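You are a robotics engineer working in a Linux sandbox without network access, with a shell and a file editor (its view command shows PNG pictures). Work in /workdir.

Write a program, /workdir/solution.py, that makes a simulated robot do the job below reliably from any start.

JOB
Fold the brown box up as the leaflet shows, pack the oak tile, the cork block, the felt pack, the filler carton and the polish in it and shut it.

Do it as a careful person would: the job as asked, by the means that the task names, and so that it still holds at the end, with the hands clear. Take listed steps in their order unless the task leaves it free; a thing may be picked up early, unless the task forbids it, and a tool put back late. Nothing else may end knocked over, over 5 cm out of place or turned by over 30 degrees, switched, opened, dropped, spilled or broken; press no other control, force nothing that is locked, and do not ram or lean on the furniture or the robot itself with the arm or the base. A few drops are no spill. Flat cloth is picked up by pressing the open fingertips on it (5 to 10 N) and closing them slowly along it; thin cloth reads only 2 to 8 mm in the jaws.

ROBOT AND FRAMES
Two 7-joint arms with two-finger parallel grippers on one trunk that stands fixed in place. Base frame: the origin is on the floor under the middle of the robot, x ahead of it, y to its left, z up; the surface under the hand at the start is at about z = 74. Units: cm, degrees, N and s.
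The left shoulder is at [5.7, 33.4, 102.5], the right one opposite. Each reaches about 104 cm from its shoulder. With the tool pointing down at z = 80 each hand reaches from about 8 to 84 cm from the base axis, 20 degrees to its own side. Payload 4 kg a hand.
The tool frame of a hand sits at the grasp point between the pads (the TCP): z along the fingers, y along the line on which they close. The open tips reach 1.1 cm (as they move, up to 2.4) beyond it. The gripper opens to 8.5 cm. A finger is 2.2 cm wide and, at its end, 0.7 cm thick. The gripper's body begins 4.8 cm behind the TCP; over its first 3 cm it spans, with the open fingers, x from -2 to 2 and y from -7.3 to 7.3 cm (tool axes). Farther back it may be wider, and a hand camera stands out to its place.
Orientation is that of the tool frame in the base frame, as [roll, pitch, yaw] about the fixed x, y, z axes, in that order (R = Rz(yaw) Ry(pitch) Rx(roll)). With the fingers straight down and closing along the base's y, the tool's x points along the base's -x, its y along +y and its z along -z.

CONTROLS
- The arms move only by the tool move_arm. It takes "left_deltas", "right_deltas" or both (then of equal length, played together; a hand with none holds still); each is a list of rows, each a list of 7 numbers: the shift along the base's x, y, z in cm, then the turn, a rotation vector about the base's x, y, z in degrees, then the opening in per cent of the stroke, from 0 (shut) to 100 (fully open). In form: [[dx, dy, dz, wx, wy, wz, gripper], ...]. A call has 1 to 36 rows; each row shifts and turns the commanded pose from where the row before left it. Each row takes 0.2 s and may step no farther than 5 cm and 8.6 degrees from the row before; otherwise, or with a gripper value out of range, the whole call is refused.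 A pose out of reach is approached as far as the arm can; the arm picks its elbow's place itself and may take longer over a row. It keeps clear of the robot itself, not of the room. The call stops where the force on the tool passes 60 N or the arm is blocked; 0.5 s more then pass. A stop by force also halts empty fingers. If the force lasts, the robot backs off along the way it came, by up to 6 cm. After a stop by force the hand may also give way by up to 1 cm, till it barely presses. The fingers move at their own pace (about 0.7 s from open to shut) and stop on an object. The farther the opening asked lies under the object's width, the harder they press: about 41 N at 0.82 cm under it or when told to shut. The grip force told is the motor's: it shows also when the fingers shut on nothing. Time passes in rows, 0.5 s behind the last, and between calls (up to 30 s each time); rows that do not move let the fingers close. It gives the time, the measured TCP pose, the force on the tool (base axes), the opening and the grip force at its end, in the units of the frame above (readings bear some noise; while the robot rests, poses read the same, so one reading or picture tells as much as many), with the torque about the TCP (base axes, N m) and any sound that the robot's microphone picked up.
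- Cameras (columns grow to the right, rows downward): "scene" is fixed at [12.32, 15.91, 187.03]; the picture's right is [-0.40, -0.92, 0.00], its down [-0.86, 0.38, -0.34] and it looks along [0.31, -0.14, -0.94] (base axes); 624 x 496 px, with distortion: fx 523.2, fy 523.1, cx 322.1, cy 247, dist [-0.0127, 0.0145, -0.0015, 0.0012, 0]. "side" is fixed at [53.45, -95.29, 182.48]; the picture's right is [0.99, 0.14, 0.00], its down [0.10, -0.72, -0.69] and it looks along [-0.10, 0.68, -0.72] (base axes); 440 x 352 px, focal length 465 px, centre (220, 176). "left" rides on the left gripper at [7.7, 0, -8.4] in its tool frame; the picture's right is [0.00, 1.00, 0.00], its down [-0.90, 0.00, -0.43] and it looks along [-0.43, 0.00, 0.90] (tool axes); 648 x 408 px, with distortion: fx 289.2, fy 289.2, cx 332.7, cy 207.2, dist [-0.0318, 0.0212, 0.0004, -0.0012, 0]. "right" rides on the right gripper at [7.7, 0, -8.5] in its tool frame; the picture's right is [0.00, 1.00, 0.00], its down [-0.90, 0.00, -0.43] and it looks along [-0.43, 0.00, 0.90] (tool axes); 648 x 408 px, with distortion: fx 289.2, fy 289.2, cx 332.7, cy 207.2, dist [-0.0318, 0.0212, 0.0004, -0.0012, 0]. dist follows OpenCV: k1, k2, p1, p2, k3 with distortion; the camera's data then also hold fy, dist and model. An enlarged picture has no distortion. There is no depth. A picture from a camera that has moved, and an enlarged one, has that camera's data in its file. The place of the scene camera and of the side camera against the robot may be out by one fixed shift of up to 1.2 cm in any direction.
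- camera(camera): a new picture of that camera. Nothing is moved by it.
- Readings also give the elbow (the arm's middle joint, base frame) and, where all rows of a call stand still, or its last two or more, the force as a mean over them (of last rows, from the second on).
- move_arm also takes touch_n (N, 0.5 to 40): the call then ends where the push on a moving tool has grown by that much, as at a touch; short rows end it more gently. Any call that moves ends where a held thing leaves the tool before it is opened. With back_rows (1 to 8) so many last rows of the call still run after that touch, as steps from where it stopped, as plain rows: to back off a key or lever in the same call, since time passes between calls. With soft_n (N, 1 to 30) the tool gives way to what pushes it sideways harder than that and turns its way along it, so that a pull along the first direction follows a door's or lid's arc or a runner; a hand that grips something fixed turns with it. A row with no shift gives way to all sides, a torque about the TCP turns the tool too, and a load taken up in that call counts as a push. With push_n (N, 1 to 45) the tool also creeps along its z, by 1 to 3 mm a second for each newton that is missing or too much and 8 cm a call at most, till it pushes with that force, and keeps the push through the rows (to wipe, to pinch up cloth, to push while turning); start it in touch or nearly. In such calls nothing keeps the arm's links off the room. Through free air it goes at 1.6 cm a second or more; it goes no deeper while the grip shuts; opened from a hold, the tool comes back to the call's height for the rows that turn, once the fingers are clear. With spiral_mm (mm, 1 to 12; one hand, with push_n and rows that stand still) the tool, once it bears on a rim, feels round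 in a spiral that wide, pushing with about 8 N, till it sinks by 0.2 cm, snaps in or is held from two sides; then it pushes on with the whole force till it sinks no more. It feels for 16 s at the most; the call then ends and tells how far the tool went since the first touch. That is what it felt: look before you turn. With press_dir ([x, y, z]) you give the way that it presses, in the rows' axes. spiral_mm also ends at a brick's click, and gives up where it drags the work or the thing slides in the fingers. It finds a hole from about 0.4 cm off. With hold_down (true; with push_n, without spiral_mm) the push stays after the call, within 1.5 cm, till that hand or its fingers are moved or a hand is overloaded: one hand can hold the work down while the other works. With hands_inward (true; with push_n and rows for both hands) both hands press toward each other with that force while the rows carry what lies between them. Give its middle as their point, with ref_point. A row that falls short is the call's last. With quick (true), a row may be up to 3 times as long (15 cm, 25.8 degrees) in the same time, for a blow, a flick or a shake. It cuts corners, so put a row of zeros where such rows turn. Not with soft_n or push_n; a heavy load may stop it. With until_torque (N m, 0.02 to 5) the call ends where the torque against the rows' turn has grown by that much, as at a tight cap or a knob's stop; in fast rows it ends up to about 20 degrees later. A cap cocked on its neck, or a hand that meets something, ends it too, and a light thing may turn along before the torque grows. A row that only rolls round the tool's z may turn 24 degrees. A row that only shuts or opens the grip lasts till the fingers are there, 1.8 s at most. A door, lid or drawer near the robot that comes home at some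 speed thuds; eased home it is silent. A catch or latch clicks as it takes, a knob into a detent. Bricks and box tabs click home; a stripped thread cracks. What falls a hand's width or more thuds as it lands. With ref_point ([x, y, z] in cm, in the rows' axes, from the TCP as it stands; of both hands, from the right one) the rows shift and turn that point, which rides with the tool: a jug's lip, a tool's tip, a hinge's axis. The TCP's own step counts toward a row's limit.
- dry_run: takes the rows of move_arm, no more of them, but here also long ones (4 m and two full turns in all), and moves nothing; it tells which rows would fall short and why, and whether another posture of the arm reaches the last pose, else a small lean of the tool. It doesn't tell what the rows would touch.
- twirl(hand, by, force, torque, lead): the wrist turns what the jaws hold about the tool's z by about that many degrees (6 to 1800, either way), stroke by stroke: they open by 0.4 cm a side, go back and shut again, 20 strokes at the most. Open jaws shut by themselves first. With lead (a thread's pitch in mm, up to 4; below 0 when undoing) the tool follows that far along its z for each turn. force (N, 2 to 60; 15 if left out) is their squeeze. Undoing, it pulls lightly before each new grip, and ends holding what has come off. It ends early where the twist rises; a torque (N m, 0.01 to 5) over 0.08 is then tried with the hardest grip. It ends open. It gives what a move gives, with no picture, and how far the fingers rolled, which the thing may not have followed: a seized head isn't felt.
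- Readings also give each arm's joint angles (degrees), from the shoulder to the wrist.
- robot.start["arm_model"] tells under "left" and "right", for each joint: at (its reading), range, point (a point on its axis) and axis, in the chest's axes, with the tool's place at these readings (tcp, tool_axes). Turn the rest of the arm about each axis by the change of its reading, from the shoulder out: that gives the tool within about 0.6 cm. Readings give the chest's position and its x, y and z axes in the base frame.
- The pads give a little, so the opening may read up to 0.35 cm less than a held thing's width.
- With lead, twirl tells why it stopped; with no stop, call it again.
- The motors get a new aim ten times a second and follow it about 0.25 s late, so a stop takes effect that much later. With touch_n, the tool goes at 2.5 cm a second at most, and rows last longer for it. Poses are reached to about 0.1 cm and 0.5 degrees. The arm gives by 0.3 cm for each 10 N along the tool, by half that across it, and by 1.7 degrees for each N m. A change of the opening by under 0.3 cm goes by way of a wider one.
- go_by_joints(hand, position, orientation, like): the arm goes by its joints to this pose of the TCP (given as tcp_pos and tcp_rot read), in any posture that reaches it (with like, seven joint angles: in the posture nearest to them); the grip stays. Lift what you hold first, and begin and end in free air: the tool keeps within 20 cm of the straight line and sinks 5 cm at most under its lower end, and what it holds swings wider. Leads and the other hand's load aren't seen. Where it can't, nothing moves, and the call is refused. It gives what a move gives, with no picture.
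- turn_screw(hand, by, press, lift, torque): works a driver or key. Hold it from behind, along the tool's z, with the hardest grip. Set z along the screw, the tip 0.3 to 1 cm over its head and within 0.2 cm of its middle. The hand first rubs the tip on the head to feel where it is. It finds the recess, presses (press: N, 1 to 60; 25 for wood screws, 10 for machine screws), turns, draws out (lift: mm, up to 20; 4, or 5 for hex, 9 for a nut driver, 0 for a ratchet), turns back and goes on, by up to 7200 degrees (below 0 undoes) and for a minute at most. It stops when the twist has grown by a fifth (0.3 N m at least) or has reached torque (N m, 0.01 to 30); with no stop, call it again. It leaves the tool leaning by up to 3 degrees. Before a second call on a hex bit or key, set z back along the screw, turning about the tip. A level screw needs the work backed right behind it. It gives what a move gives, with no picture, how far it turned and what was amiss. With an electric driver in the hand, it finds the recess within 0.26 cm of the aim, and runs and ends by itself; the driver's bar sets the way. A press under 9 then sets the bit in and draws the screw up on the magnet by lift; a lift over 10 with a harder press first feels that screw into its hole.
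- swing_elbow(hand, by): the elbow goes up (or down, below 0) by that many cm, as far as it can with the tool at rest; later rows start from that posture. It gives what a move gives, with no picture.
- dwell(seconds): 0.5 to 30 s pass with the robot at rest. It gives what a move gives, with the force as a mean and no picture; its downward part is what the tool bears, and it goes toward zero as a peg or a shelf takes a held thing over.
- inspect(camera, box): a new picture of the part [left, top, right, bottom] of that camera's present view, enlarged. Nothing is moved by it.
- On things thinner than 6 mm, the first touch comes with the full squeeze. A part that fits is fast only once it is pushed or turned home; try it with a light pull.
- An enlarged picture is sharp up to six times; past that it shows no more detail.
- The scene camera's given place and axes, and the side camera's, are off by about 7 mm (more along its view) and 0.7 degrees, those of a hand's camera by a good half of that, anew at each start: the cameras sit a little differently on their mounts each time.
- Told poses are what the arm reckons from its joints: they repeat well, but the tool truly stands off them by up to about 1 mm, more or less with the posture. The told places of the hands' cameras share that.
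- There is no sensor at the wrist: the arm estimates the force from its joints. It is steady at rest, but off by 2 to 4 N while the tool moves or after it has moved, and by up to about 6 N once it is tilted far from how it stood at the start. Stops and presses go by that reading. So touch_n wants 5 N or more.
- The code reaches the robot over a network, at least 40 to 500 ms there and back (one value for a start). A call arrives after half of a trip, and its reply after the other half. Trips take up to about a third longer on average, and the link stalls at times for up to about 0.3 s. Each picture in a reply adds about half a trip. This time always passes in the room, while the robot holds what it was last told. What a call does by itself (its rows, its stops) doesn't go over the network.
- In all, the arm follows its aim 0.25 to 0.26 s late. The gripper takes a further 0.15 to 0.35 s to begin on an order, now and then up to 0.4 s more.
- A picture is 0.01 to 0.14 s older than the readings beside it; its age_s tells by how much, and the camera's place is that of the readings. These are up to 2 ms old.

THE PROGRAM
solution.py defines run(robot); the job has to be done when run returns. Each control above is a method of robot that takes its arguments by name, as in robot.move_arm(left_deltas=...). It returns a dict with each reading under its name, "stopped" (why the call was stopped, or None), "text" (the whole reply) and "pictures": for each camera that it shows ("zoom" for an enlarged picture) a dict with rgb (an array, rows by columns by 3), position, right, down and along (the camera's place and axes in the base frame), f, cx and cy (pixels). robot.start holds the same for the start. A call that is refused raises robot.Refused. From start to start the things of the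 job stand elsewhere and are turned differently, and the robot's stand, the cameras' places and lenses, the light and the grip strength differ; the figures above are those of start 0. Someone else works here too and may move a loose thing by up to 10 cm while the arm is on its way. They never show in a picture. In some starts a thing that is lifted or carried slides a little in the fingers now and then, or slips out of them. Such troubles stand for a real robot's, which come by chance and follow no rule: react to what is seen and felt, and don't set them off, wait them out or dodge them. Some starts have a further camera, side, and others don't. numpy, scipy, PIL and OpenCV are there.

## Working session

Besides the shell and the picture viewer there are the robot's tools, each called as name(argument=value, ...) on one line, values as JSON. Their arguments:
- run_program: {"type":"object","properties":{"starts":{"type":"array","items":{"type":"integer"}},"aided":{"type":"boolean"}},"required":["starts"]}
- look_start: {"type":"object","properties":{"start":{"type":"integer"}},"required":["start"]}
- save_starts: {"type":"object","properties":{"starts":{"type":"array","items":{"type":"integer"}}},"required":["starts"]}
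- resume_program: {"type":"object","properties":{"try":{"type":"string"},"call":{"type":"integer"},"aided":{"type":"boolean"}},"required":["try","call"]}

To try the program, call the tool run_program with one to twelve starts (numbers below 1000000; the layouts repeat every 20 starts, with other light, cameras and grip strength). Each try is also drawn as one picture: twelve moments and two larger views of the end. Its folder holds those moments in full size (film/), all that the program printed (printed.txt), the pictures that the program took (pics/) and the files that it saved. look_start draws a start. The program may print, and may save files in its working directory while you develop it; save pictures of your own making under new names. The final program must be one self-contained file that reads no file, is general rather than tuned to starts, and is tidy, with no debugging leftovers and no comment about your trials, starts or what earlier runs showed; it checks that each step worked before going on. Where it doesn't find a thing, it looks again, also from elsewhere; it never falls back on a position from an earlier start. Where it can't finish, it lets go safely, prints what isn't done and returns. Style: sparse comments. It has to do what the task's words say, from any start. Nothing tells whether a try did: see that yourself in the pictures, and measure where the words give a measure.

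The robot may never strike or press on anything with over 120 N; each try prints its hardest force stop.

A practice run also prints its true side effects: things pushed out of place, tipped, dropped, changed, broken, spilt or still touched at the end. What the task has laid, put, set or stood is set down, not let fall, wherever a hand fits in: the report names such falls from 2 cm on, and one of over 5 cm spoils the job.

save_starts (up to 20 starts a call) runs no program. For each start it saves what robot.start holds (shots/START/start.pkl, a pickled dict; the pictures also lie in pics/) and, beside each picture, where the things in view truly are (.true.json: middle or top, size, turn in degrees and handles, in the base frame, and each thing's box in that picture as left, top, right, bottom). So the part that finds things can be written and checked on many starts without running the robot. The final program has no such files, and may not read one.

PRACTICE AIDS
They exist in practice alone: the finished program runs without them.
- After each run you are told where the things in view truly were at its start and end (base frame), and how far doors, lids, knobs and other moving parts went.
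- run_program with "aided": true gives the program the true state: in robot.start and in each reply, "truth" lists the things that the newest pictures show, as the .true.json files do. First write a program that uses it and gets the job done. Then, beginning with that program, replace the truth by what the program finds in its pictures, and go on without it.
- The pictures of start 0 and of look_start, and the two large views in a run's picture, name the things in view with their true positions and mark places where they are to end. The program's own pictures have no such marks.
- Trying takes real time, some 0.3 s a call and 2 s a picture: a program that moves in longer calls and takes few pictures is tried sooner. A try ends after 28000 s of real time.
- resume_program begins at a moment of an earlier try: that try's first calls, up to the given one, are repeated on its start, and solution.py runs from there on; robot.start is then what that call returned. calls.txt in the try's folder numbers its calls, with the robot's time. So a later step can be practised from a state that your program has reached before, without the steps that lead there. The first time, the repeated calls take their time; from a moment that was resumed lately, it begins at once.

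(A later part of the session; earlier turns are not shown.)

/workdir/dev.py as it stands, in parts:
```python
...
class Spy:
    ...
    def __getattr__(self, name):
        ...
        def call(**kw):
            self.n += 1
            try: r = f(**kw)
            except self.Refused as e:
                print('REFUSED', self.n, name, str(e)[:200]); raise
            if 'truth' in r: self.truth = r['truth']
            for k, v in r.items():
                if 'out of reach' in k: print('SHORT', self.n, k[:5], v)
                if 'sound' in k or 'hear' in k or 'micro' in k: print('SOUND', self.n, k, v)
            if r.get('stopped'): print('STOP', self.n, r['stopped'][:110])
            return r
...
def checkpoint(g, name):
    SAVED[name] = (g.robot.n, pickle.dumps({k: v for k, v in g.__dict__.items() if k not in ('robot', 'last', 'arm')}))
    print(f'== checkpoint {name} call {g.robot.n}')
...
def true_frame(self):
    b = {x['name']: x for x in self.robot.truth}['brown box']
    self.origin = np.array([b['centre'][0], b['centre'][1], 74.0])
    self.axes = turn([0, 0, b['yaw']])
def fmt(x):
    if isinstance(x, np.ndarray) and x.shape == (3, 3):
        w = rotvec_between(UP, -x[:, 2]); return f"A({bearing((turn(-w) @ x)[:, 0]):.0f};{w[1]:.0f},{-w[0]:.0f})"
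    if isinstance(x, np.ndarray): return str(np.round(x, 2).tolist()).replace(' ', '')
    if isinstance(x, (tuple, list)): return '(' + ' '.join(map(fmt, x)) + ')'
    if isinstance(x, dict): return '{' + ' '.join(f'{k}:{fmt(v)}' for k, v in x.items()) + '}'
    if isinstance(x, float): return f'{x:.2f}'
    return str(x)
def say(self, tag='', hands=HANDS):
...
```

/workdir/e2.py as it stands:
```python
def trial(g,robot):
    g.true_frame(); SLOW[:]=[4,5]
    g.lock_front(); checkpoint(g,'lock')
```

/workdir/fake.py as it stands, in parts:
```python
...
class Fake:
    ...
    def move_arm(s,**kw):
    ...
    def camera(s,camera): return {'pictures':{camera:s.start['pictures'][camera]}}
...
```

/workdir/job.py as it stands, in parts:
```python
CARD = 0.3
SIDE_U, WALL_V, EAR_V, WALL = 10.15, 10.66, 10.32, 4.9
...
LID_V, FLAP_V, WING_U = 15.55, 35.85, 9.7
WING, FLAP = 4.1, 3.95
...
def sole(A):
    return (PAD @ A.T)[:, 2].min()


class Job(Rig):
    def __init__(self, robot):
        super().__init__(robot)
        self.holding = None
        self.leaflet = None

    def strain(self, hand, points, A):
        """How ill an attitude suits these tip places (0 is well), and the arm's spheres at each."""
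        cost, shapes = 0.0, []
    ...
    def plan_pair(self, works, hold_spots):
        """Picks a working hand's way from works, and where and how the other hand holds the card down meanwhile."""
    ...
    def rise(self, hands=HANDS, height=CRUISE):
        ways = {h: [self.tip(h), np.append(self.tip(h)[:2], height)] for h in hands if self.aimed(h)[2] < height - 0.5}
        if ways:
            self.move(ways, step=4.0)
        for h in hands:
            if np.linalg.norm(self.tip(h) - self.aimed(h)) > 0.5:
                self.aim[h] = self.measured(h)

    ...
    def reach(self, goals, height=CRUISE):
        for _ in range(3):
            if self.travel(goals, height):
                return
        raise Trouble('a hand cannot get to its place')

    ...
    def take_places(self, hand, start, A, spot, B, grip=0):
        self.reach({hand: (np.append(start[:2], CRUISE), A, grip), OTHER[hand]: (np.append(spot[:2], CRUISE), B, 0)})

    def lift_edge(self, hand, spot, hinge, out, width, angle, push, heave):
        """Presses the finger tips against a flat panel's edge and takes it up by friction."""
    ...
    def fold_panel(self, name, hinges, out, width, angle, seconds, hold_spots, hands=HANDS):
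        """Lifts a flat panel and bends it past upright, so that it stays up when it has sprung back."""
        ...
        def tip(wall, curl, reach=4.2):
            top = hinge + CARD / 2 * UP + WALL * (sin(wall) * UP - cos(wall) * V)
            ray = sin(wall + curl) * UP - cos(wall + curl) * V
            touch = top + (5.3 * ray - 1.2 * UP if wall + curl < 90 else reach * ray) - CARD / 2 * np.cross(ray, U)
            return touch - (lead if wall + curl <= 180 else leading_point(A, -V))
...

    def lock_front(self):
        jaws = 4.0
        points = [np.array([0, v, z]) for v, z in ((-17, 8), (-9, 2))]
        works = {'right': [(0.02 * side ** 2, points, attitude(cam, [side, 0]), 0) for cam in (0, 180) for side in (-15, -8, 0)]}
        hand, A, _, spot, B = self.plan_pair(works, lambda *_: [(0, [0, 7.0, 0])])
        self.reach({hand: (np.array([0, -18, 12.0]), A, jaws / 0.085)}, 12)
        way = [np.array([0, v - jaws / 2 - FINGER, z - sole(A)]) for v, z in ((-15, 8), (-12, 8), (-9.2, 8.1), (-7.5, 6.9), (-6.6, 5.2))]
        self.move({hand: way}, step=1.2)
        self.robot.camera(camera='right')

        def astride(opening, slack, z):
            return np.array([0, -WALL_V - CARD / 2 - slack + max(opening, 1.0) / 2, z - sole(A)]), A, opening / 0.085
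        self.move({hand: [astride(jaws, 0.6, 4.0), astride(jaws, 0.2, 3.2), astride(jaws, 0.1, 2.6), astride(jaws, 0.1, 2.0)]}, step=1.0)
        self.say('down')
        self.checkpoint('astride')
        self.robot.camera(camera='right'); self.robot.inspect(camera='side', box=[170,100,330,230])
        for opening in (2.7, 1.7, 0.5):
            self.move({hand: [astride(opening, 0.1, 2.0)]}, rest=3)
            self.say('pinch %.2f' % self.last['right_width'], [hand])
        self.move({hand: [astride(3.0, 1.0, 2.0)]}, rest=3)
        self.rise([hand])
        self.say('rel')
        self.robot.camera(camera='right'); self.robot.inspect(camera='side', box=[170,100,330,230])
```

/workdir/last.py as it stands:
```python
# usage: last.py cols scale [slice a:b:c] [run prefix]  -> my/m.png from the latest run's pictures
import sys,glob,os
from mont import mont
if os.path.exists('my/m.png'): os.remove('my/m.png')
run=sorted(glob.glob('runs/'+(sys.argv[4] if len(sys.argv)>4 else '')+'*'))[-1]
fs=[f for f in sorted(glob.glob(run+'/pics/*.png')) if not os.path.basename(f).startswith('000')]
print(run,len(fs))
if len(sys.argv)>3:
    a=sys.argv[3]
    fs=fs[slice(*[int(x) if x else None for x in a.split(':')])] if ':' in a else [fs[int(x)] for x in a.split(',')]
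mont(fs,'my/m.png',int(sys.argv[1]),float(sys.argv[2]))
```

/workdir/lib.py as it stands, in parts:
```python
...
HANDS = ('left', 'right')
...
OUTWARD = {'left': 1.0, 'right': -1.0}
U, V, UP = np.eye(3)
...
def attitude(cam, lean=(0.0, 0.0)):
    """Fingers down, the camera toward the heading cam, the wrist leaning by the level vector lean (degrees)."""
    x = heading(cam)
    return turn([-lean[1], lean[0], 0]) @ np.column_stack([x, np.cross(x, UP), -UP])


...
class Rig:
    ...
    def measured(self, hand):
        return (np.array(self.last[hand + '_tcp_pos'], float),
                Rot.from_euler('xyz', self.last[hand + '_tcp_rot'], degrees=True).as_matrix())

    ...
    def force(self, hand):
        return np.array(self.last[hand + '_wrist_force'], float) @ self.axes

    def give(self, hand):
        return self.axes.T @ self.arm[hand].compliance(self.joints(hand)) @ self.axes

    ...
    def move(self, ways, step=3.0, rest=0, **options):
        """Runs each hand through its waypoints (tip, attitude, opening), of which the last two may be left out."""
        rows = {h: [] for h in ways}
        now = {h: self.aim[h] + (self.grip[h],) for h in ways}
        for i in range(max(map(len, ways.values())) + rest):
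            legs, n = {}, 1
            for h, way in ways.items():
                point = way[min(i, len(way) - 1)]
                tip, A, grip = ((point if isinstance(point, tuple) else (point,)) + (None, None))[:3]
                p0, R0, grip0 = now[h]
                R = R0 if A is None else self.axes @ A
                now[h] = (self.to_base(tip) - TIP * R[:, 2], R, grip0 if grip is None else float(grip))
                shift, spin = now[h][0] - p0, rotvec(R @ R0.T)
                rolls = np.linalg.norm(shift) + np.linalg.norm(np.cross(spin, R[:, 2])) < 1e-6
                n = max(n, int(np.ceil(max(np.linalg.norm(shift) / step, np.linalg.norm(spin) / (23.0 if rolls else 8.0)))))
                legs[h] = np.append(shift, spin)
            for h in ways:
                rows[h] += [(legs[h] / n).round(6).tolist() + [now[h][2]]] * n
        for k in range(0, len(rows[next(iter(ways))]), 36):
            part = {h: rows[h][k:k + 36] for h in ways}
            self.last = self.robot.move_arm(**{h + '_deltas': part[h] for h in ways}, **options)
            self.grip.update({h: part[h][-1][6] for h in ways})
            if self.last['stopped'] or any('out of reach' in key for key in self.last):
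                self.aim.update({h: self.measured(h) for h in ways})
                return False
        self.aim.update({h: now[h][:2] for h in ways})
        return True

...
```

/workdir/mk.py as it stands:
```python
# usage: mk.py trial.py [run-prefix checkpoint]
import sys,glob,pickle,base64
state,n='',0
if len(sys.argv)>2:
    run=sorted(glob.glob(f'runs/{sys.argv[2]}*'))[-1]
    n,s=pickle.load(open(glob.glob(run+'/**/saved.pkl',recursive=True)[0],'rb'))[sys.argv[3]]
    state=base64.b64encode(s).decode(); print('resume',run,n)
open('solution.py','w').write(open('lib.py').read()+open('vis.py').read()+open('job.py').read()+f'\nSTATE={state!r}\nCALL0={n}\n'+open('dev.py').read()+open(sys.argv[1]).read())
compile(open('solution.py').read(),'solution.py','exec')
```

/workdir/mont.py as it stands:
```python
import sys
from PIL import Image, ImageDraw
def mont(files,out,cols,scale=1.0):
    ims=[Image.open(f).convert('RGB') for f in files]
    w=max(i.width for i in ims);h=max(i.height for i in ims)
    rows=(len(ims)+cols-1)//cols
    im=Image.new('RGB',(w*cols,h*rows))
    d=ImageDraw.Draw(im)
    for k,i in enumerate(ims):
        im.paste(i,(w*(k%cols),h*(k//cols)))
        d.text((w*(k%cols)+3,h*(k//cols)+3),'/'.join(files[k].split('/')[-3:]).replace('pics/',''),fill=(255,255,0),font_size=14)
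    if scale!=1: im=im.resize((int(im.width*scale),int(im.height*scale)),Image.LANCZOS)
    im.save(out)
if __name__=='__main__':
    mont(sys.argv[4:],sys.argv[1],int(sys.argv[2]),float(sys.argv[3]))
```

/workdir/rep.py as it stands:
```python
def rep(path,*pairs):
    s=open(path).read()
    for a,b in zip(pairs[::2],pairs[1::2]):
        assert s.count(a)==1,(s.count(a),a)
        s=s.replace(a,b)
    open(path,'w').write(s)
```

View /workdir/my/m.png

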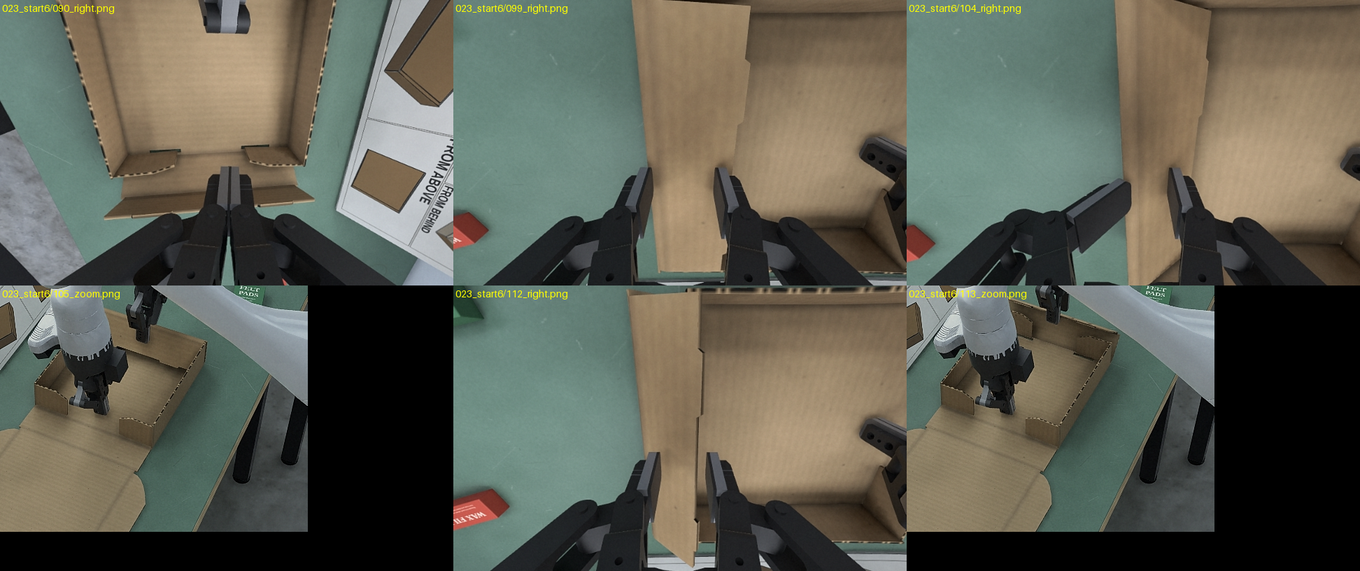

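```bash
cd /workdir
python3 - <<'E'
from rep import rep
s=open('job.py').read()
a=s.index("    def lock_front(self):")
s=s[:a]+'''    def lock_front(self):
        """Comes down astride the front wall and pinches the inner wall against it, so that the tabs click home."""
        points = [np.array([0, v, z]) for v, z in ((-18, 8), (-9, 2))]
        works = {'right': [(0.02 * side ** 2, points, attitude(cam, [side, 0]), 0) for cam in (0, 180) for side in (-15, -8, 0)]}
        hand, A, _, spot, B = self.plan_pair(works, lambda *_: [(0, [0, 7.0, 0])])

        def inner_pad(v, z, opening):
            return np.array([0, v - opening / 2, z - sole(A) - shortening(opening)]), A, opening / 0.085
        self.reach({hand: inner_pad(-16, 12, 5.8)}, 12)
        self.move({hand: [inner_pad(v, z, 5.8) for v, z in ((-16, 7.8), (-12.7, 7.8), (-9.9, 7.9), (-8.2, 6.8), (-7.2, 5.2), (-7.2, 3.0))]}, step=1.2)
        self.say('down')
        self.robot.camera(camera='right')
        for v, z, opening in ((-7.5, 2.5, 4.0), (-8.2, 2.0, 2.8), (-9.05, 1.6, 1.8), (-10.05, 1.5, 0.5)):
            self.move({hand: [inner_pad(v, z, opening)]}, rest=3)
            self.say('pinch %.2f %.0f' % (self.last['right_width'], self.last['right_gripper_force']), [hand])
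            self.robot.camera(camera='right')
        self.move({hand: [inner_pad(-8.3, 1.5, 4.0)]}, rest=3)
        self.rise([hand])
        self.say('rel')
        self.robot.camera(camera='right')
'''
open('job.py','w').write(s)
rep('job.py','''class Job(Rig):''','''def shortening(opening):
    """How far the finger tips draw back from their shut place at that opening."""
    return 5.69 - np.sqrt(5.715 ** 2 - (opening / 2 - 0.55) ** 2)


class Job(Rig):''')
rep('lib.py','''                self.aim.update({h: self.measured(h) for h in ways})
                return False''','''                self.aim.update({h: self.measured(h) for h in (HANDS if self.last['stopped'] else ways)})
                return False''')
open('e2.py','w').write('''def trial(g,robot):
    g.true_frame()
    g.lock_front(); checkpoint(g,'lock')
''')
E
python3 mk.py e2.py 022 front
```

```text
resume runs/022_start6 66
```

resume_program(try="022_start6", call=66, aided=true)

```text
start 6: the program ran to its end; ended at 180 s after 15 calls; force stops 0; side effects: kit box is still touched; picture: runs/024_start6/film.png
truly, at the start (base frame, cm): brown box middle [56.0, 3.6, 74.1], turned -7.0 degrees; oak tile middle [70.5, 50.8, 74.9], turned 162.0 degrees; brown box inside top [56.0, 3.8, 74.3], turned -7.0 degrees; cork block middle [50.4, 53.1, 74.9], turned 1.0 degrees; felt pack middle [41.2, -23.9, 74.9], turned -175.0 degrees; filler carton middle [61.7, -33.3, 74.8], turned -79.0 degrees; polish middle [43.1, -35.5, 74.9], turned -130.0 degrees; brown box left lid wing middle [47.8, 31.0, 74.1], turned to 0.0 degrees (shut 90.0, open 0.0); brown box lid middle [59.3, 29.2, 74.1], turned to 0.0 degrees (shut 90.0, open 0.0); brown box left back ear middle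 [45.2, 18.2, 74.1], turned to 0.0 degrees (shut 90.0, open 0.0); brown box left front ear middle [41.8, -7.9, 74.1], turned to -0.0 degrees (shut 90.0, open 0.0); brown box back wall middle [57.7, 16.7, 74.1], turned to -0.0 degrees (shut 90.0, open 0.0); brown box inner wall middle [53.7, -14.9, 74.1], turned to 0.0 degrees (shut 90.0, open 0.0); brown box lid flap middle [60.8, 41.2, 74.1], turned to 0.0 degrees (shut 90.0, open 0.0); brown box wall top middle [54.0, -12.1, 74.1], turned to 0.0 degrees (shut 90.0, open 0.0); brown box front wall middle [54.4, -9.4, 74.1], turned to -0.0 degrees (shut 90.0, open 0.0)
truly, at the end (base frame, cm): brown box middle [55.9, 3.6, 74.1], turned -8.0 degrees; oak tile middle [70.5, 50.8, 74.9], turned 162.0 degrees; brown box inside top [56.0, 3.7, 74.3], turned -8.0 degrees; cork block middle [50.4, 53.1, 74.9], turned 1.0 degrees; felt pack middle [41.2, -23.9, 74.9], turned -175.0 degrees; filler carton middle [61.7, -33.3, 74.8], turned -79.0 degrees; polish middle [43.1, -35.5, 74.9], turned -130.0 degrees; brown box inner wall middle [54.4, -7.9, 80.1], turned to 33.2 degrees (shut 90.0, open 0.0); brown box back wall middle [57.7, 16.6, 74.2], turned to 0.3 degrees (shut 90.0, open 0.0); brown box right back ear middle [64.6, 12.7, 76.6], turned to 91.7 degrees (shut 90.0, open 0.0); brown box wall top middle [54.1, -9.9, 78.3], turned to 57.1 degrees (shut 90.0, open 0.0); brown box left back ear middle [50.0, 14.6, 76.6], turned to 93.2 degrees (shut 90.0, open 0.0); brown box front wall middle [54.3, -8.5, 76.1], turned to 51.2 degrees (shut 90.0, open 0.0); brown box left front ear middle [47.4, -5.7, 76.6], turned to 89.3 degrees (shut 90.0, open 0.0); brown box right front ear middle [61.7, -7.6, 76.6], turned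 to 89.3 degrees (shut 90.0, open 0.0); brown box right side middle [66.0, 2.2, 76.6], turned to 90.6 degrees (shut 90.0, open 0.0)
truly, parts that move: brown box left lid wing turns from 90 (shut) to 0 (open) degrees: 0 at the start, 0 to 0 on the way, 0 at the end; brown box lid turns from 90 (shut) to 0 (open) degrees: 0 at the start, 0 to 0 on the way, 0 at the end; brown box left back ear turns from 90 (shut) to 0 (open) degrees: 0 at the start, 0 to 93.2 on the way, 93.2 at the end; brown box left front ear turns from 90 (shut) to 0 (open) degrees: -0 at the start, -0 to 92.7 on the way, 89.3 at the end; brown box back wall turns from 90 (shut) to 0 (open) degrees: -0 at the start, -0 to 0.3 on the way, 0.3 at the end; brown box inner wall turns from 90 (shut) to 0 (open) degrees: 0 at the start, 0 to 65.9 on the way, 33.2 at the end; brown box lid flap turns from 90 (shut) to 0 (open) degrees: 0 at the start, 0 to 0 on the way, 0 at the end; brown box wall top turns from 90 (shut) to 0 (open) degrees: 0 at the start, 0 to 98 on the way, 57.1 at the end
plan (2.70 right A(180;-0,-0) 0 [0.0,7.0,0.0] A(0;-0,-0))
elbow right 55.59
down #69 t=170 l:[-0.08,6.92,0.37] e[1.0,0.0,2.5] F[-2,4,39] r:[0.04,-9.92,2.83] e[0.0,0.2,0.3] F[1,1,7] box[0.0,0.0],0.0 wt=98 iw=22 fw=89 lfe=92 rbe=92 rfe=92 lbe=93 rs=91
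pinch 4.09 2 #71 t=171 r:[0.06,-9.33,2.6] e[0.1,0.2,0.3] F[-1,0,5] box[0.0,0.0],0.0 wt=98 iw=33 fw=90 lfe=92 rfe=92 rbe=92 lbe=93 rs=91
pinch 2.87 2 #73 t=173 r:[0.06,-9.41,2.25] e[0.1,0.2,0.3] F[1,0,8] box[0.0,0.0],0.0 wt=98 iw=45 fw=90 lfe=91 rfe=92 rbe=92 lbe=93 rs=91
pinch 2.12 11 #75 t=174 r:[0.04,-9.77,1.96] e[0.0,0.2,0.3] F[0,2,10] box[0.0,0.0],0.0 wt=97 iw=60 fw=90 lfe=90 rfe=90 rbe=92 lbe=93 rs=91
pinch 2.00 33 #77 t=176 r:[0.05,-9.86,1.99] e[0.1,0.4,0.5] F[0,4,8] box[0.0,0.0],0.0 wt=94 iw=66 fw=89 lfe=90 rfe=90 rbe=92 lbe=93 rs=91
rel #80 t=180 l:[-0.07,6.89,0.37] e[1.0,-0.0,2.5] F[-3,4,39] r:[-0.01,-10.26,9.03] e[-0.0,-0.0,0.0] F[-1,0,-1] box[0.0,0.0],0.0 iw=33 rbe=92 wt=57 lbe=93 fw=51 lfe=89 rfe=89 rs=91
== checkpoint lock call 81
```

```bash
cd /workdir && python3 last.py 3 0.6 -6:
```

```text
runs/024_start6 7
```

View /workdir/my/m.png

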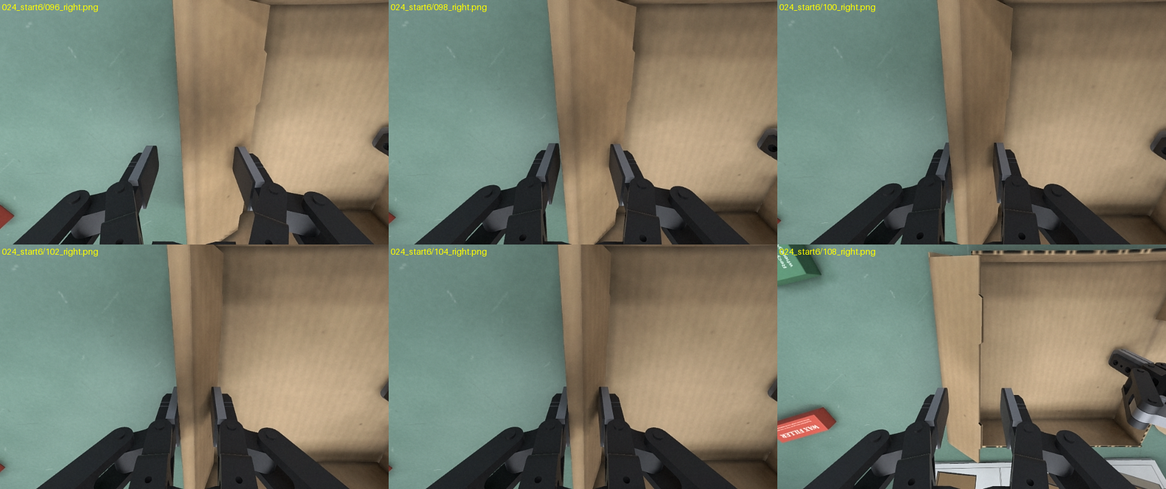

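```bash
cd /workdir && cat >> dev.py <<'E'
def raw(g, hand, d, w=None, spin=(0, 0, 0), rest=0, tag=''):
    if w is not None: g.grip[hand] = w / 0.085
    n = int(max(1, np.ceil(np.linalg.norm(d) / 1.5), np.ceil(np.linalg.norm(spin) / 6)))
    g.last = g.robot.move_arm(**{hand + '_deltas': [list(g.axes @ np.array(d, float) / n) + list(g.axes @ np.array(spin, float) / n) + [g.grip[hand]]] * n + [[0] * 6 + [g.grip[hand]]] * rest})
    print(f'#{g.robot.n}', tag, d, fmt(g.tip(hand)), np.round(g.force(hand)).astype(int).tolist(), g.last[hand + '_width'], g.last[hand + '_gripper_force'],
          ' '.join(''.join(w[0] for w in x['name'].split()[2:]) + f"={x['now']:.0f}" for x in g.robot.truth if abs(x.get('now', 0)) > 1.5 and 'ear' not in x['name']))
E
cat > e2.py <<'E'
def trial(g,robot):
    g.true_frame()
    raw(g,'right',[0,0,-1.2],2.8)
    raw(g,'right',[0,-0.4,0],1.8,rest=3)
    raw(g,'right',[0,-0.3,0.3],0,rest=3)
    raw(g,'right',[0,0,0.4],0,rest=2)
    raw(g,'right',[0,-0.6,0],0,rest=2)
    raw(g,'right',[0,-0.6,0],0,rest=2)
    raw(g,'right',[0,1.2,-0.4],0,rest=2)
    raw(g,'right',[0,0,0],4,rest=4)
    raw(g,'right',[0,0,8],4)
    robot.camera(camera='right')
E
python3 mk.py e2.py
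```

```text
(no output)
```

resume_program(try="024_start6", call=73, aided=true)

```text
start 6: the program ran to its end; ended at 187 s after 10 calls; force stops 0; side effects: kit box is still touched; picture: runs/025_start6/film.png
truly, at the start (base frame, cm): brown box middle [56.0, 3.6, 74.1], turned -7.0 degrees; oak tile middle [70.5, 50.8, 74.9], turned 162.0 degrees; brown box inside top [56.0, 3.8, 74.3], turned -7.0 degrees; cork block middle [50.4, 53.1, 74.9], turned 1.0 degrees; felt pack middle [41.2, -23.9, 74.9], turned -175.0 degrees; filler carton middle [61.7, -33.3, 74.8], turned -79.0 degrees; polish middle [43.1, -35.5, 74.9], turned -130.0 degrees; brown box left lid wing middle [47.8, 31.0, 74.1], turned to 0.0 degrees (shut 90.0, open 0.0); brown box lid middle [59.3, 29.2, 74.1], turned to 0.0 degrees (shut 90.0, open 0.0); brown box left back ear middle [45.2, 18.2, 74.1], turned to 0.0 degrees (shut 90.0, open 0.0); brown box left front ear middle [41.8, -7.9, 74.1], turned to -0.0 degrees (shut 90.0, open 0.0); brown box back wall middle [57.7, 16.7, 74.1], turned to -0.0 degrees (shut 90.0, open 0.0); brown box inner wall middle [53.7, -14.9, 74.1], turned to 0.0 degrees (shut 90.0, open 0.0); brown box lid flap middle [60.8, 41.2, 74.1], turned to 0.0 degrees (shut 90.0, open 0.0); brown box wall top middle [54.0, -12.1, 74.1], turned to 0.0 degrees (shut 90.0, open 0.0); brown box front wall middle [54.4, -9.4, 74.1], turned to -0.0 degrees (shut 90.0, open 0.0)
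truly, at the end (base frame, cm): brown box middle [55.8, 3.2, 74.1], turned -8.0 degrees; oak tile middle [70.5, 50.8, 74.9], turned 162.0 degrees; brown box inside top [55.9, 3.4, 74.3], turned -8.0 degrees; cork block middle [50.4, 53.1, 74.9], turned 1.0 degrees; felt pack middle [41.2, -23.9, 74.9], turned -175.0 degrees; filler carton middle [61.7, -33.3, 74.8], turned -79.0 degrees; polish middle [43.1, -35.5, 74.9], turned -130.0 degrees; brown box back wall middle [57.7, 16.2, 74.2], turned to 0.4 degrees (shut 90.0, open 0.0); brown box wall top middle [54.4, -7.0, 79.1], turned to 76.7 degrees (shut 90.0, open 0.0); brown box right back ear middle [64.6, 12.3, 76.6], turned to 91.7 degrees (shut 90.0, open 0.0); brown box left back ear middle [50.0, 14.3, 76.6], turned to 93.1 degrees (shut 90.0, open 0.0); brown box inner wall middle [54.4, -6.7, 76.8], turned to 102.3 degrees (shut 90.0, open 0.0); brown box front wall middle [54.3, -7.3, 76.6], turned to 89.6 degrees (shut 90.0, open 0.0); brown box left front ear middle [47.3, -6.0, 76.6], turned to 89.6 degrees (shut 90.0, open 0.0); brown box right front ear middle [61.5, -8.0, 76.6], turned to 89.6 degrees (shut 90.0, open 0.0); brown box right side middle [65.9, 1.8, 76.6], turned to 90.5 degrees (shut 90.0, open 0.0)
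truly, parts that move: brown box left lid wing turns from 90 (shut) to 0 (open) degrees: 0 at the start, 0 to 0 on the way, 0 at the end; brown box lid turns from 90 (shut) to 0 (open) degrees: 0 at the start, 0 to 0 on the way, 0 at the end; brown box left back ear turns from 90 (shut) to 0 (open) degrees: 0 at the start, 0 to 93.2 on the way, 93.1 at the end; brown box left front ear turns from 90 (shut) to 0 (open) degrees: -0 at the start, -0 to 92.7 on the way, 89.6 at the end; brown box back wall turns from 90 (shut) to 0 (open) degrees: -0 at the start, -0 to 0.8 on the way, 0.4 at the end; brown box inner wall turns from 90 (shut) to 0 (open) degrees: 0 at the start, 0 to 110.3 on the way, 102.3 at the end; brown box lid flap turns from 90 (shut) to 0 (open) degrees: 0 at the start, 0 to 0 on the way, 0 at the end; brown box wall top turns from 90 (shut) to 0 (open) degrees: 0 at the start, 0 to 98 on the way, 76.7 at the end
#1  [0, 0, -1.2] [0.02,-9.43,0.98] [-1, 2, 7] 2.84 1.7 iw=56 fw=90 wt=98 rs=91
#2  [0, -0.4, 0] [0.02,-9.66,0.92] [2, 4, 3] 2.41 22.8 iw=66 fw=89 wt=94 rs=91
#3  [0, -0.3, 0.3] [0.05,-10.44,1.08] [0, 0, 2] 0.93 23.3 iw=110 fw=90 wt=70 rs=90
#4  [0, 0, 0.4] [0.04,-10.45,1.12] [1, 0, -7] 0.93 23.6 iw=110 fw=90 wt=70 rs=90
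#5  [0, -0.6, 0] [-0.03,-10.48,1.2] [2, 7, -10] 0.93 23.0 iw=110 fw=90 wt=70 rs=90
#6  [0, -0.6, 0] [-0.14,-10.75,1.24] [1, 12, -10] 0.93 24.0 iw=110 fw=90 wt=70 rs=90
#7  [0, 1.2, -0.4] [-0.13,-10.76,1.07] [-4, -7, 1] 0.93 23.7 iw=110 fw=90 wt=70 rs=90
#8  [0, 0, 0] [-0.12,-10.76,1.04] [1, 0, 0] 4.03 0.0 iw=103 fw=90 wt=76 rs=90
#9  [0, 0, 8] [0.01,-10.33,9.03] [0, 1, -1] 4.03 0.2 wt=77 iw=102 fw=90 rs=90
```

```bash
cd /workdir
python3 - <<'E'
from rep import rep
s=open('job.py').read()
a=s.index("        self.say('down')\n        self.robot.camera(camera='right')")
s=s[:a]+'''        self.say('down')
        self.move({hand: [inner_pad(-7.4, 2.0, 4.0)] * 3 + [inner_pad(-8.2, 1.0, 2.8)] * 3}, step=0.8)
        self.say('low', [hand])
        for pull in (0.0, 0.5, 1.0, 1.5):
            self.move({hand: [inner_pad(-10.3 - pull, 1.1 + 0.5 * pull, 0)]}, rest=3)
            self.say('pinch %.2f %.0f' % (self.last['right_width'], self.last['right_gripper_force']), [hand])
            if self.last[hand + '_width'] < 1.25:
                break
        self.move({hand: [inner_pad(-8.8, 1.0, 3.0)]}, rest=3)
        top = np.array([0, -10.2, WALL + CARD - sole(A)])
        self.move({hand: [inner_pad(-8.8, 7, 3.0), (top + 1.5 * UP, A, 0)]}, rest=2)
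        self.move({hand: [top, top - self.give(hand) @ (25 * UP)]}, step=0.8, rest=8)
        self.say('seat')
        self.rise([hand])
        self.say('rel')

    def fold_wing(self, side, angle, seconds):
        hinges = [(0.3 * abs(v - 27), np.array([side * WING_U, v, 0.0])) for v in (22.5, 27, 31.5)]
        self.fold_panel('wing', hinges, side * U, WING, angle, seconds,
                        lambda holder, hinge: [(0, [-side * 4.5, np.clip(hinge[1] + 2 * OUTWARD[holder], 19, 31), 0])])

    def fold_flap(self, angle, seconds):
        hinges = [(0.3 * abs(u), np.array([u, FLAP_V, 0.0])) for u in (-5, 0, 5)]
        self.fold_panel('flap', hinges, V, FLAP, angle, seconds, lambda holder, hinge: [(0, [0.5 * hinge[0], 18.0, 0])], ['left'])

    def raise_back(self):
        hinge, width = np.array([0, WALL_V, 0.0]), FLAP_V - WALL_V + CARD / 2
        points = [np.array([0, v, z]) for v, z in ((38, 0), (33, 13))]
        works = {'left': [(0.02 * side ** 2, points, attitude(cam, [side, 0]), 0) for cam in (90, 270) for side in (-15, -8, 0)]}
        hand, A, _, spot, B = self.plan_pair(works, lambda *_: [(0, [0, -3.0, 0])])
        self.take_places(hand, points[0], A, spot, B)
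        self.checkpoint('placed')
        self.lift_edge(hand, spot, hinge, V, width, 34, 7, 1.2)
        self.robot.camera(camera='left')
        self.checkpoint('lifted')
'''
open('job.py','w').write(s)
open('e2.py','w').write('''def trial(g,robot):
    g.true_frame()
    g.lock_front(); checkpoint(g,'lock'); g.true_frame()
    g.fold_wing(1,158,7); checkpoint(g,'fw'); g.true_frame()
    g.fold_flap(164,7); checkpoint(g,'flap'); g.true_frame()
    g.fold_wing(-1,100,0); checkpoint(g,'nw'); g.true_frame()
    g.raise_back()
''')
rep('dev.py',"            if r.get('stopped')","            for line in r.get('text', '').splitlines():\n                if any(w in line for w in ('click', 'thud', 'sound', 'crack')): print('SOUND', self.n, line[:150])\n            if r.get('stopped')")
E
python3 mk.py e2.py 022 front
```

```text
resume runs/022_start6 66
```

resume_program(try="022_start6", call=66, aided=true)

```text
start 6: the program ran to its end; ended at 277 s after 46 calls; force stops 0; side effects: kit box is still touched; kit box lid is still touched; picture: runs/026_start6/film.png
truly, at the start (base frame, cm): brown box middle [56.0, 3.6, 74.1], turned -7.0 degrees; oak tile middle [70.5, 50.8, 74.9], turned 162.0 degrees; brown box inside top [56.0, 3.8, 74.3], turned -7.0 degrees; cork block middle [50.4, 53.1, 74.9], turned 1.0 degrees; felt pack middle [41.2, -23.9, 74.9], turned -175.0 degrees; filler carton middle [61.7, -33.3, 74.8], turned -79.0 degrees; polish middle [43.1, -35.5, 74.9], turned -130.0 degrees; brown box left lid wing middle [47.8, 31.0, 74.1], turned to 0.0 degrees (shut 90.0, open 0.0); brown box lid middle [59.3, 29.2, 74.1], turned to 0.0 degrees (shut 90.0, open 0.0); brown box left back ear middle [45.2, 18.2, 74.1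], turned to 0.0 degrees (shut 90.0, open 0.0); brown box left front ear middle [41.8, -7.9, 74.1], turned to -0.0 degrees (shut 90.0, open 0.0); brown box back wall middle [57.7, 16.7, 74.1], turned to -0.0 degrees (shut 90.0, open 0.0); brown box inner wall middle [53.7, -14.9, 74.1], turned to 0.0 degrees (shut 90.0, open 0.0); brown box lid flap middle [60.8, 41.2, 74.1], turned to 0.0 degrees (shut 90.0, open 0.0); brown box wall top middle [54.0, -12.1, 74.1], turned to 0.0 degrees (shut 90.0, open 0.0); brown box front wall middle [54.4, -9.4, 74.1], turned to -0.0 degrees (shut 90.0, open 0.0)
truly, at the end (base frame, cm): brown box middle [56.0, 3.3, 74.1], turned -8.0 degrees; oak tile middle [70.5, 50.8, 74.9], turned 162.0 degrees; brown box inside top [56.0, 3.5, 74.3], turned -8.0 degrees; cork block middle [50.4, 53.1, 74.9], turned 1.0 degrees; felt pack middle [41.2, -23.9, 74.9], turned -175.0 degrees; polish middle [43.1, -35.5, 74.9], turned -130.0 degrees; brown box lid flap middle [60.0, 32.6, 89.3], turned to 102.4 degrees (shut 90.0, open 0.0); brown box inner wall middle [54.6, -6.5, 76.6], turned to 85.7 degrees (shut 90.0, open 0.0); brown box front wall middle [54.5, -7.2, 76.6], turned to 89.4 degrees (shut 90.0, open 0.0); brown box wall top middle [54.5, -6.9, 79.0], turned to 93.4 degrees (shut 90.0, open 0.0); brown box left front ear middle [47.4, -5.9, 76.6], turned to 89.6 degrees (shut 90.0, open 0.0); brown box right front ear middle [61.7, -7.9, 76.6], turned to 89.6 degrees (shut 90.0, open 0.0); brown box left side middle [45.9, 4.7, 76.6], turned to 90.5 degrees (shut 90.0, open 0.0); brown box right side middle [66.0, 2.0, 76.6], turned to 90.5 degrees (shut 90.0, open 0.0); brown box lid middle [59.2, 26.4, 81.6], turned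 to 28.4 degrees (shut 90.0, open 0.0); brown box left back ear middle [50.1, 14.4, 76.6], turned to 93.1 degrees (shut 90.0, open 0.0)
truly, parts that move: brown box left lid wing turns from 90 (shut) to 0 (open) degrees: 0 at the start, 0 to 102.2 on the way, 51.6 at the end; brown box lid turns from 90 (shut) to 0 (open) degrees: 0 at the start, -0.5 to 28.4 on the way, 28.4 at the end; brown box left back ear turns from 90 (shut) to 0 (open) degrees: 0 at the start, 0 to 93.2 on the way, 93.1 at the end; brown box left front ear turns from 90 (shut) to 0 (open) degrees: -0 at the start, -0 to 92.7 on the way, 89.6 at the end; brown box back wall turns from 90 (shut) to 0 (open) degrees: -0 at the start, -0.2 to 0.5 on the way, -0.1 at the end; brown box inner wall turns from 90 (shut) to 0 (open) degrees: 0 at the start, 0 to 109 on the way, 85.7 at the end; brown box lid flap turns from 90 (shut) to 0 (open) degrees: 0 at the start, 0 to 172 on the way, 102.4 at the end; brown box wall top turns from 90 (shut) to 0 (open) degrees: 0 at the start, 0 to 97.8 on the way, 93.4 at the end
85
plan (7.50 left A(90;-0,-0) 1 [0.0,18.0,0.0] A(180;-8,-16))
elbow left -15.98
down #91 t=223 l:[-0.04,41.62,0.03] e[-0.0,0.0,0.2] F[3,1,6] r:[-0.02,17.97,0.4] e[1.0,0.5,3.6] F[-2,-6,40] box[0.0,-0.1],0.0 lbe=93 rbe=92 rlw=102 ls=90 rs=90
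in #92 t=225 l:[-0.05,40.87,0.07] e[-0.2,1.5,0.2] F[1,19,1] r:[-0.02,17.97,0.4] e[1.0,0.5,3.6] F[-1,-6,40] box[0.0,-0.1],0.0 lbe=93 rbe=92 rlw=102 ls=90 rs=90
lift #93 t=227 l:[-0.06,39.79,2.89] e[0.0,1.5,0.8] F[0,20,11] r:[-0.02,17.97,0.4] e[1.0,0.5,3.6] F[-1,-7,40] box[0.0,-0.1],0.0 lf=44 lbe=93 rbe=92 rlw=102 ls=90 rs=90
fold #94 t=231 l:[-0.13,33.92,0.68] e[0.2,0.1,0.6] F[0,3,11] box[0.0,-0.1],0.0 lf=172 lbe=93 rbe=92 rlw=102 ls=90 rs=90
fold #95 t=238 l:[-0.13,33.93,0.68] e[0.2,0.1,0.6] F[0,3,11] box[0.0,-0.1],0.0 lf=172 lbe=93 rbe=92 rlw=102 ls=90 rs=90
rel #96 t=240 box[0.0,-0.1],0.0 lf=102 lbe=93 rbe=92 rlw=102 ls=90 rs=90
== checkpoint flap call 96
plan (7.72 right A(-180;-0,-15) 0 [4.5,24.5,0.0] A(90;-0,-0))
down #100 t=249 l:[4.54,24.49,0.28] e[1.5,-0.0,3.0] F[7,1,41] r:[-15.62,23.2,0.08] e[-0.0,0.0,0.0] F[0,1,1] box[0.0,0.0],0.0 rlw=102 lf=102 rbe=92 lbe=93 ls=90 rs=90
in #101 t=250 l:[4.54,24.49,0.28] e[1.5,-0.0,3.0] F[7,0,41] r:[-15.0,23.27,0.24] e[-1.9,0.3,-0.1] F[-19,1,1] box[0.0,0.0],0.0 rlw=102 lf=102 rbe=92 lbe=93 ls=90 rs=90
lift #102 t=253 l:[4.54,24.48,0.28] e[1.5,-0.0,3.0] F[7,1,40] r:[-13.26,23.28,3.47] e[-1.3,0.5,0.8] F[-16,1,10] box[0.0,0.0],0.0 rlw=102 llw=55 lf=102 lbe=93 rbe=92 ls=90 rs=90
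fold #103 t=256 r:[-10.56,23.17,3.15] e[-0.7,0.1,-0.1] F[-8,2,-2] box[0.0,0.0],0.0 llw=100 rlw=102 lf=102 lbe=93 rbe=92 ls=90 rs=90
fold #104 t=257 r:[-10.42,23.17,3.12] e[-0.7,0.1,-0.2] F[-8,2,-2] box[0.0,0.0],0.0 llw=102 rlw=102 lf=102 lbe=93 rbe=92 ls=90 rs=90
rel #105 t=260 box[0.0,0.0],0.0 rlw=102 llw=52 lf=102 lbe=93 rbe=92 ls=90 rs=90
== checkpoint nw call 105
plan (0.00 left A(90;-0,-0) 0 [0.0,-3.0,0.0] A(180;-0,-0))
== checkpoint placed call 107
down #109 t=268 l:[0.05,37.7,0.03] e[0.1,-0.1,0.2] F[2,1,4] r:[0.03,-3.05,0.23] e[0.8,0.5,2.8] F[1,-3,40] box[0.1,0.0],0.0 lf=102 iw=86 fw=89 wt=93 lfe=90 rfe=90 ls=90 rs=90
in #110 t=270 l:[-0.05,36.95,0.03] e[-0.1,0.6,0.1] F[1,10,2] r:[0.03,-3.05,0.23] e[0.8,0.5,2.8] F[1,-4,40] box[0.1,0.0],0.0 lf=102 iw=86 fw=89 wt=93 lfe=90 rfe=90 ls=90 rs=90
lift #111 t=277 l:[-0.09,32.13,13.99] e[-0.0,0.1,0.1] F[1,5,0] r:[0.02,-3.06,0.22] e[0.8,0.4,2.8] F[1,-3,39] box[0.1,-0.1],0.0 lf=102 iw=86 fw=89 wt=93 lfe=90 rfe=90 ls=90 rs=90 l=28
== checkpoint lifted call 112
```

```bash
cd /workdir && head -14 runs/026*/printed.txt | cut -c1-190
```

```text
plan (2.70 right A(180;-0,-0) 0 [0.0,7.0,0.0] A(0;-0,-0))
elbow right 55.59
down #69 t=170 l:[-0.08,6.92,0.37] e[1.0,0.0,2.5] F[-2,4,39] r:[0.04,-9.92,2.83] e[0.0,0.2,0.3] F[1,1,7] box[0.0,0.0],0.0 wt=98 iw=22 fw=89 lfe=92 rbe=92 rfe=92 lbe=93 rs=91
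low #70 t=172 r:[0.07,-9.41,1.12] e[0.1,0.2,0.2] F[1,2,6] box[0.0,0.0],0.0 iw=55 fw=90 wt=97 lfe=91 rfe=91 rbe=92 lbe=93 rs=91
pinch 1.45 40 #71 t=174 r:[0.01,-10.24,1.22] e[0.0,0.1,0.1] F[-3,1,7] box[0.0,-0.1],0.0 iw=101 fw=89 wt=72 lfe=90 rfe=90 rbe=92 lbe=93 rs=91
pinch 0.93 40 #72 t=175 r:[-0.02,-10.52,1.19] e[-0.0,0.3,-0.2] F[3,6,-2] box[0.0,-0.1],0.0 iw=109 fw=90 wt=71 lfe=90 rfe=90 rbe=92 lbe=93 rs=90
SOUND 75 heard click, click
SOUND 75 heard: click, click
seat #75 t=181 l:[-0.05,6.75,0.38] e[1.0,-0.1,2.5] F[-2,4,38] r:[0.05,-10.15,5.1] e[0.5,0.4,1.6] F[1,2,24] box[0.0,-0.1],0.0 wt=94 iw=86 fw=90 rbe=92 lbe=93 lfe=90 rfe=90 rs=90
rel #76 t=183 l:[-0.05,6.75,0.38] e[1.0,-0.1,2.5] F[-3,4,39] r:[0.02,-10.12,8.93] e[-0.0,0.0,-0.1] F[-1,0,0] box[0.0,-0.1],0.0 wt=94 rbe=92 lbe=93 iw=86 fw=89 lfe=90 rfe=90 rs=90
== checkpoint lock call 76
plan (10.38 left A(0;-0,-0) 0 [-4.5,20.5,0.0] A(180;-8,-16))
down #80 t=192 l:[15.65,22.46,0.01] e[0.0,-0.0,0.2] F[1,0,5] r:[-4.52,20.47,0.38] e[-0.0,1.3,3.6] F[-6,0,39] box[0.0,0.0],0.0 lbe=93 rbe=92 ls=90 rs=90
in #81 t=194 l:[14.81,22.46,0.04] e[0.9,0.0,0.5] F[17,-1,3] r:[-4.52,20.48,0.38] e[-0.0,1.3,3.6] F[-6,0,39] box[0.0,0.0],0.0 lbe=93 rbe=92 ls=90 rs=90
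```

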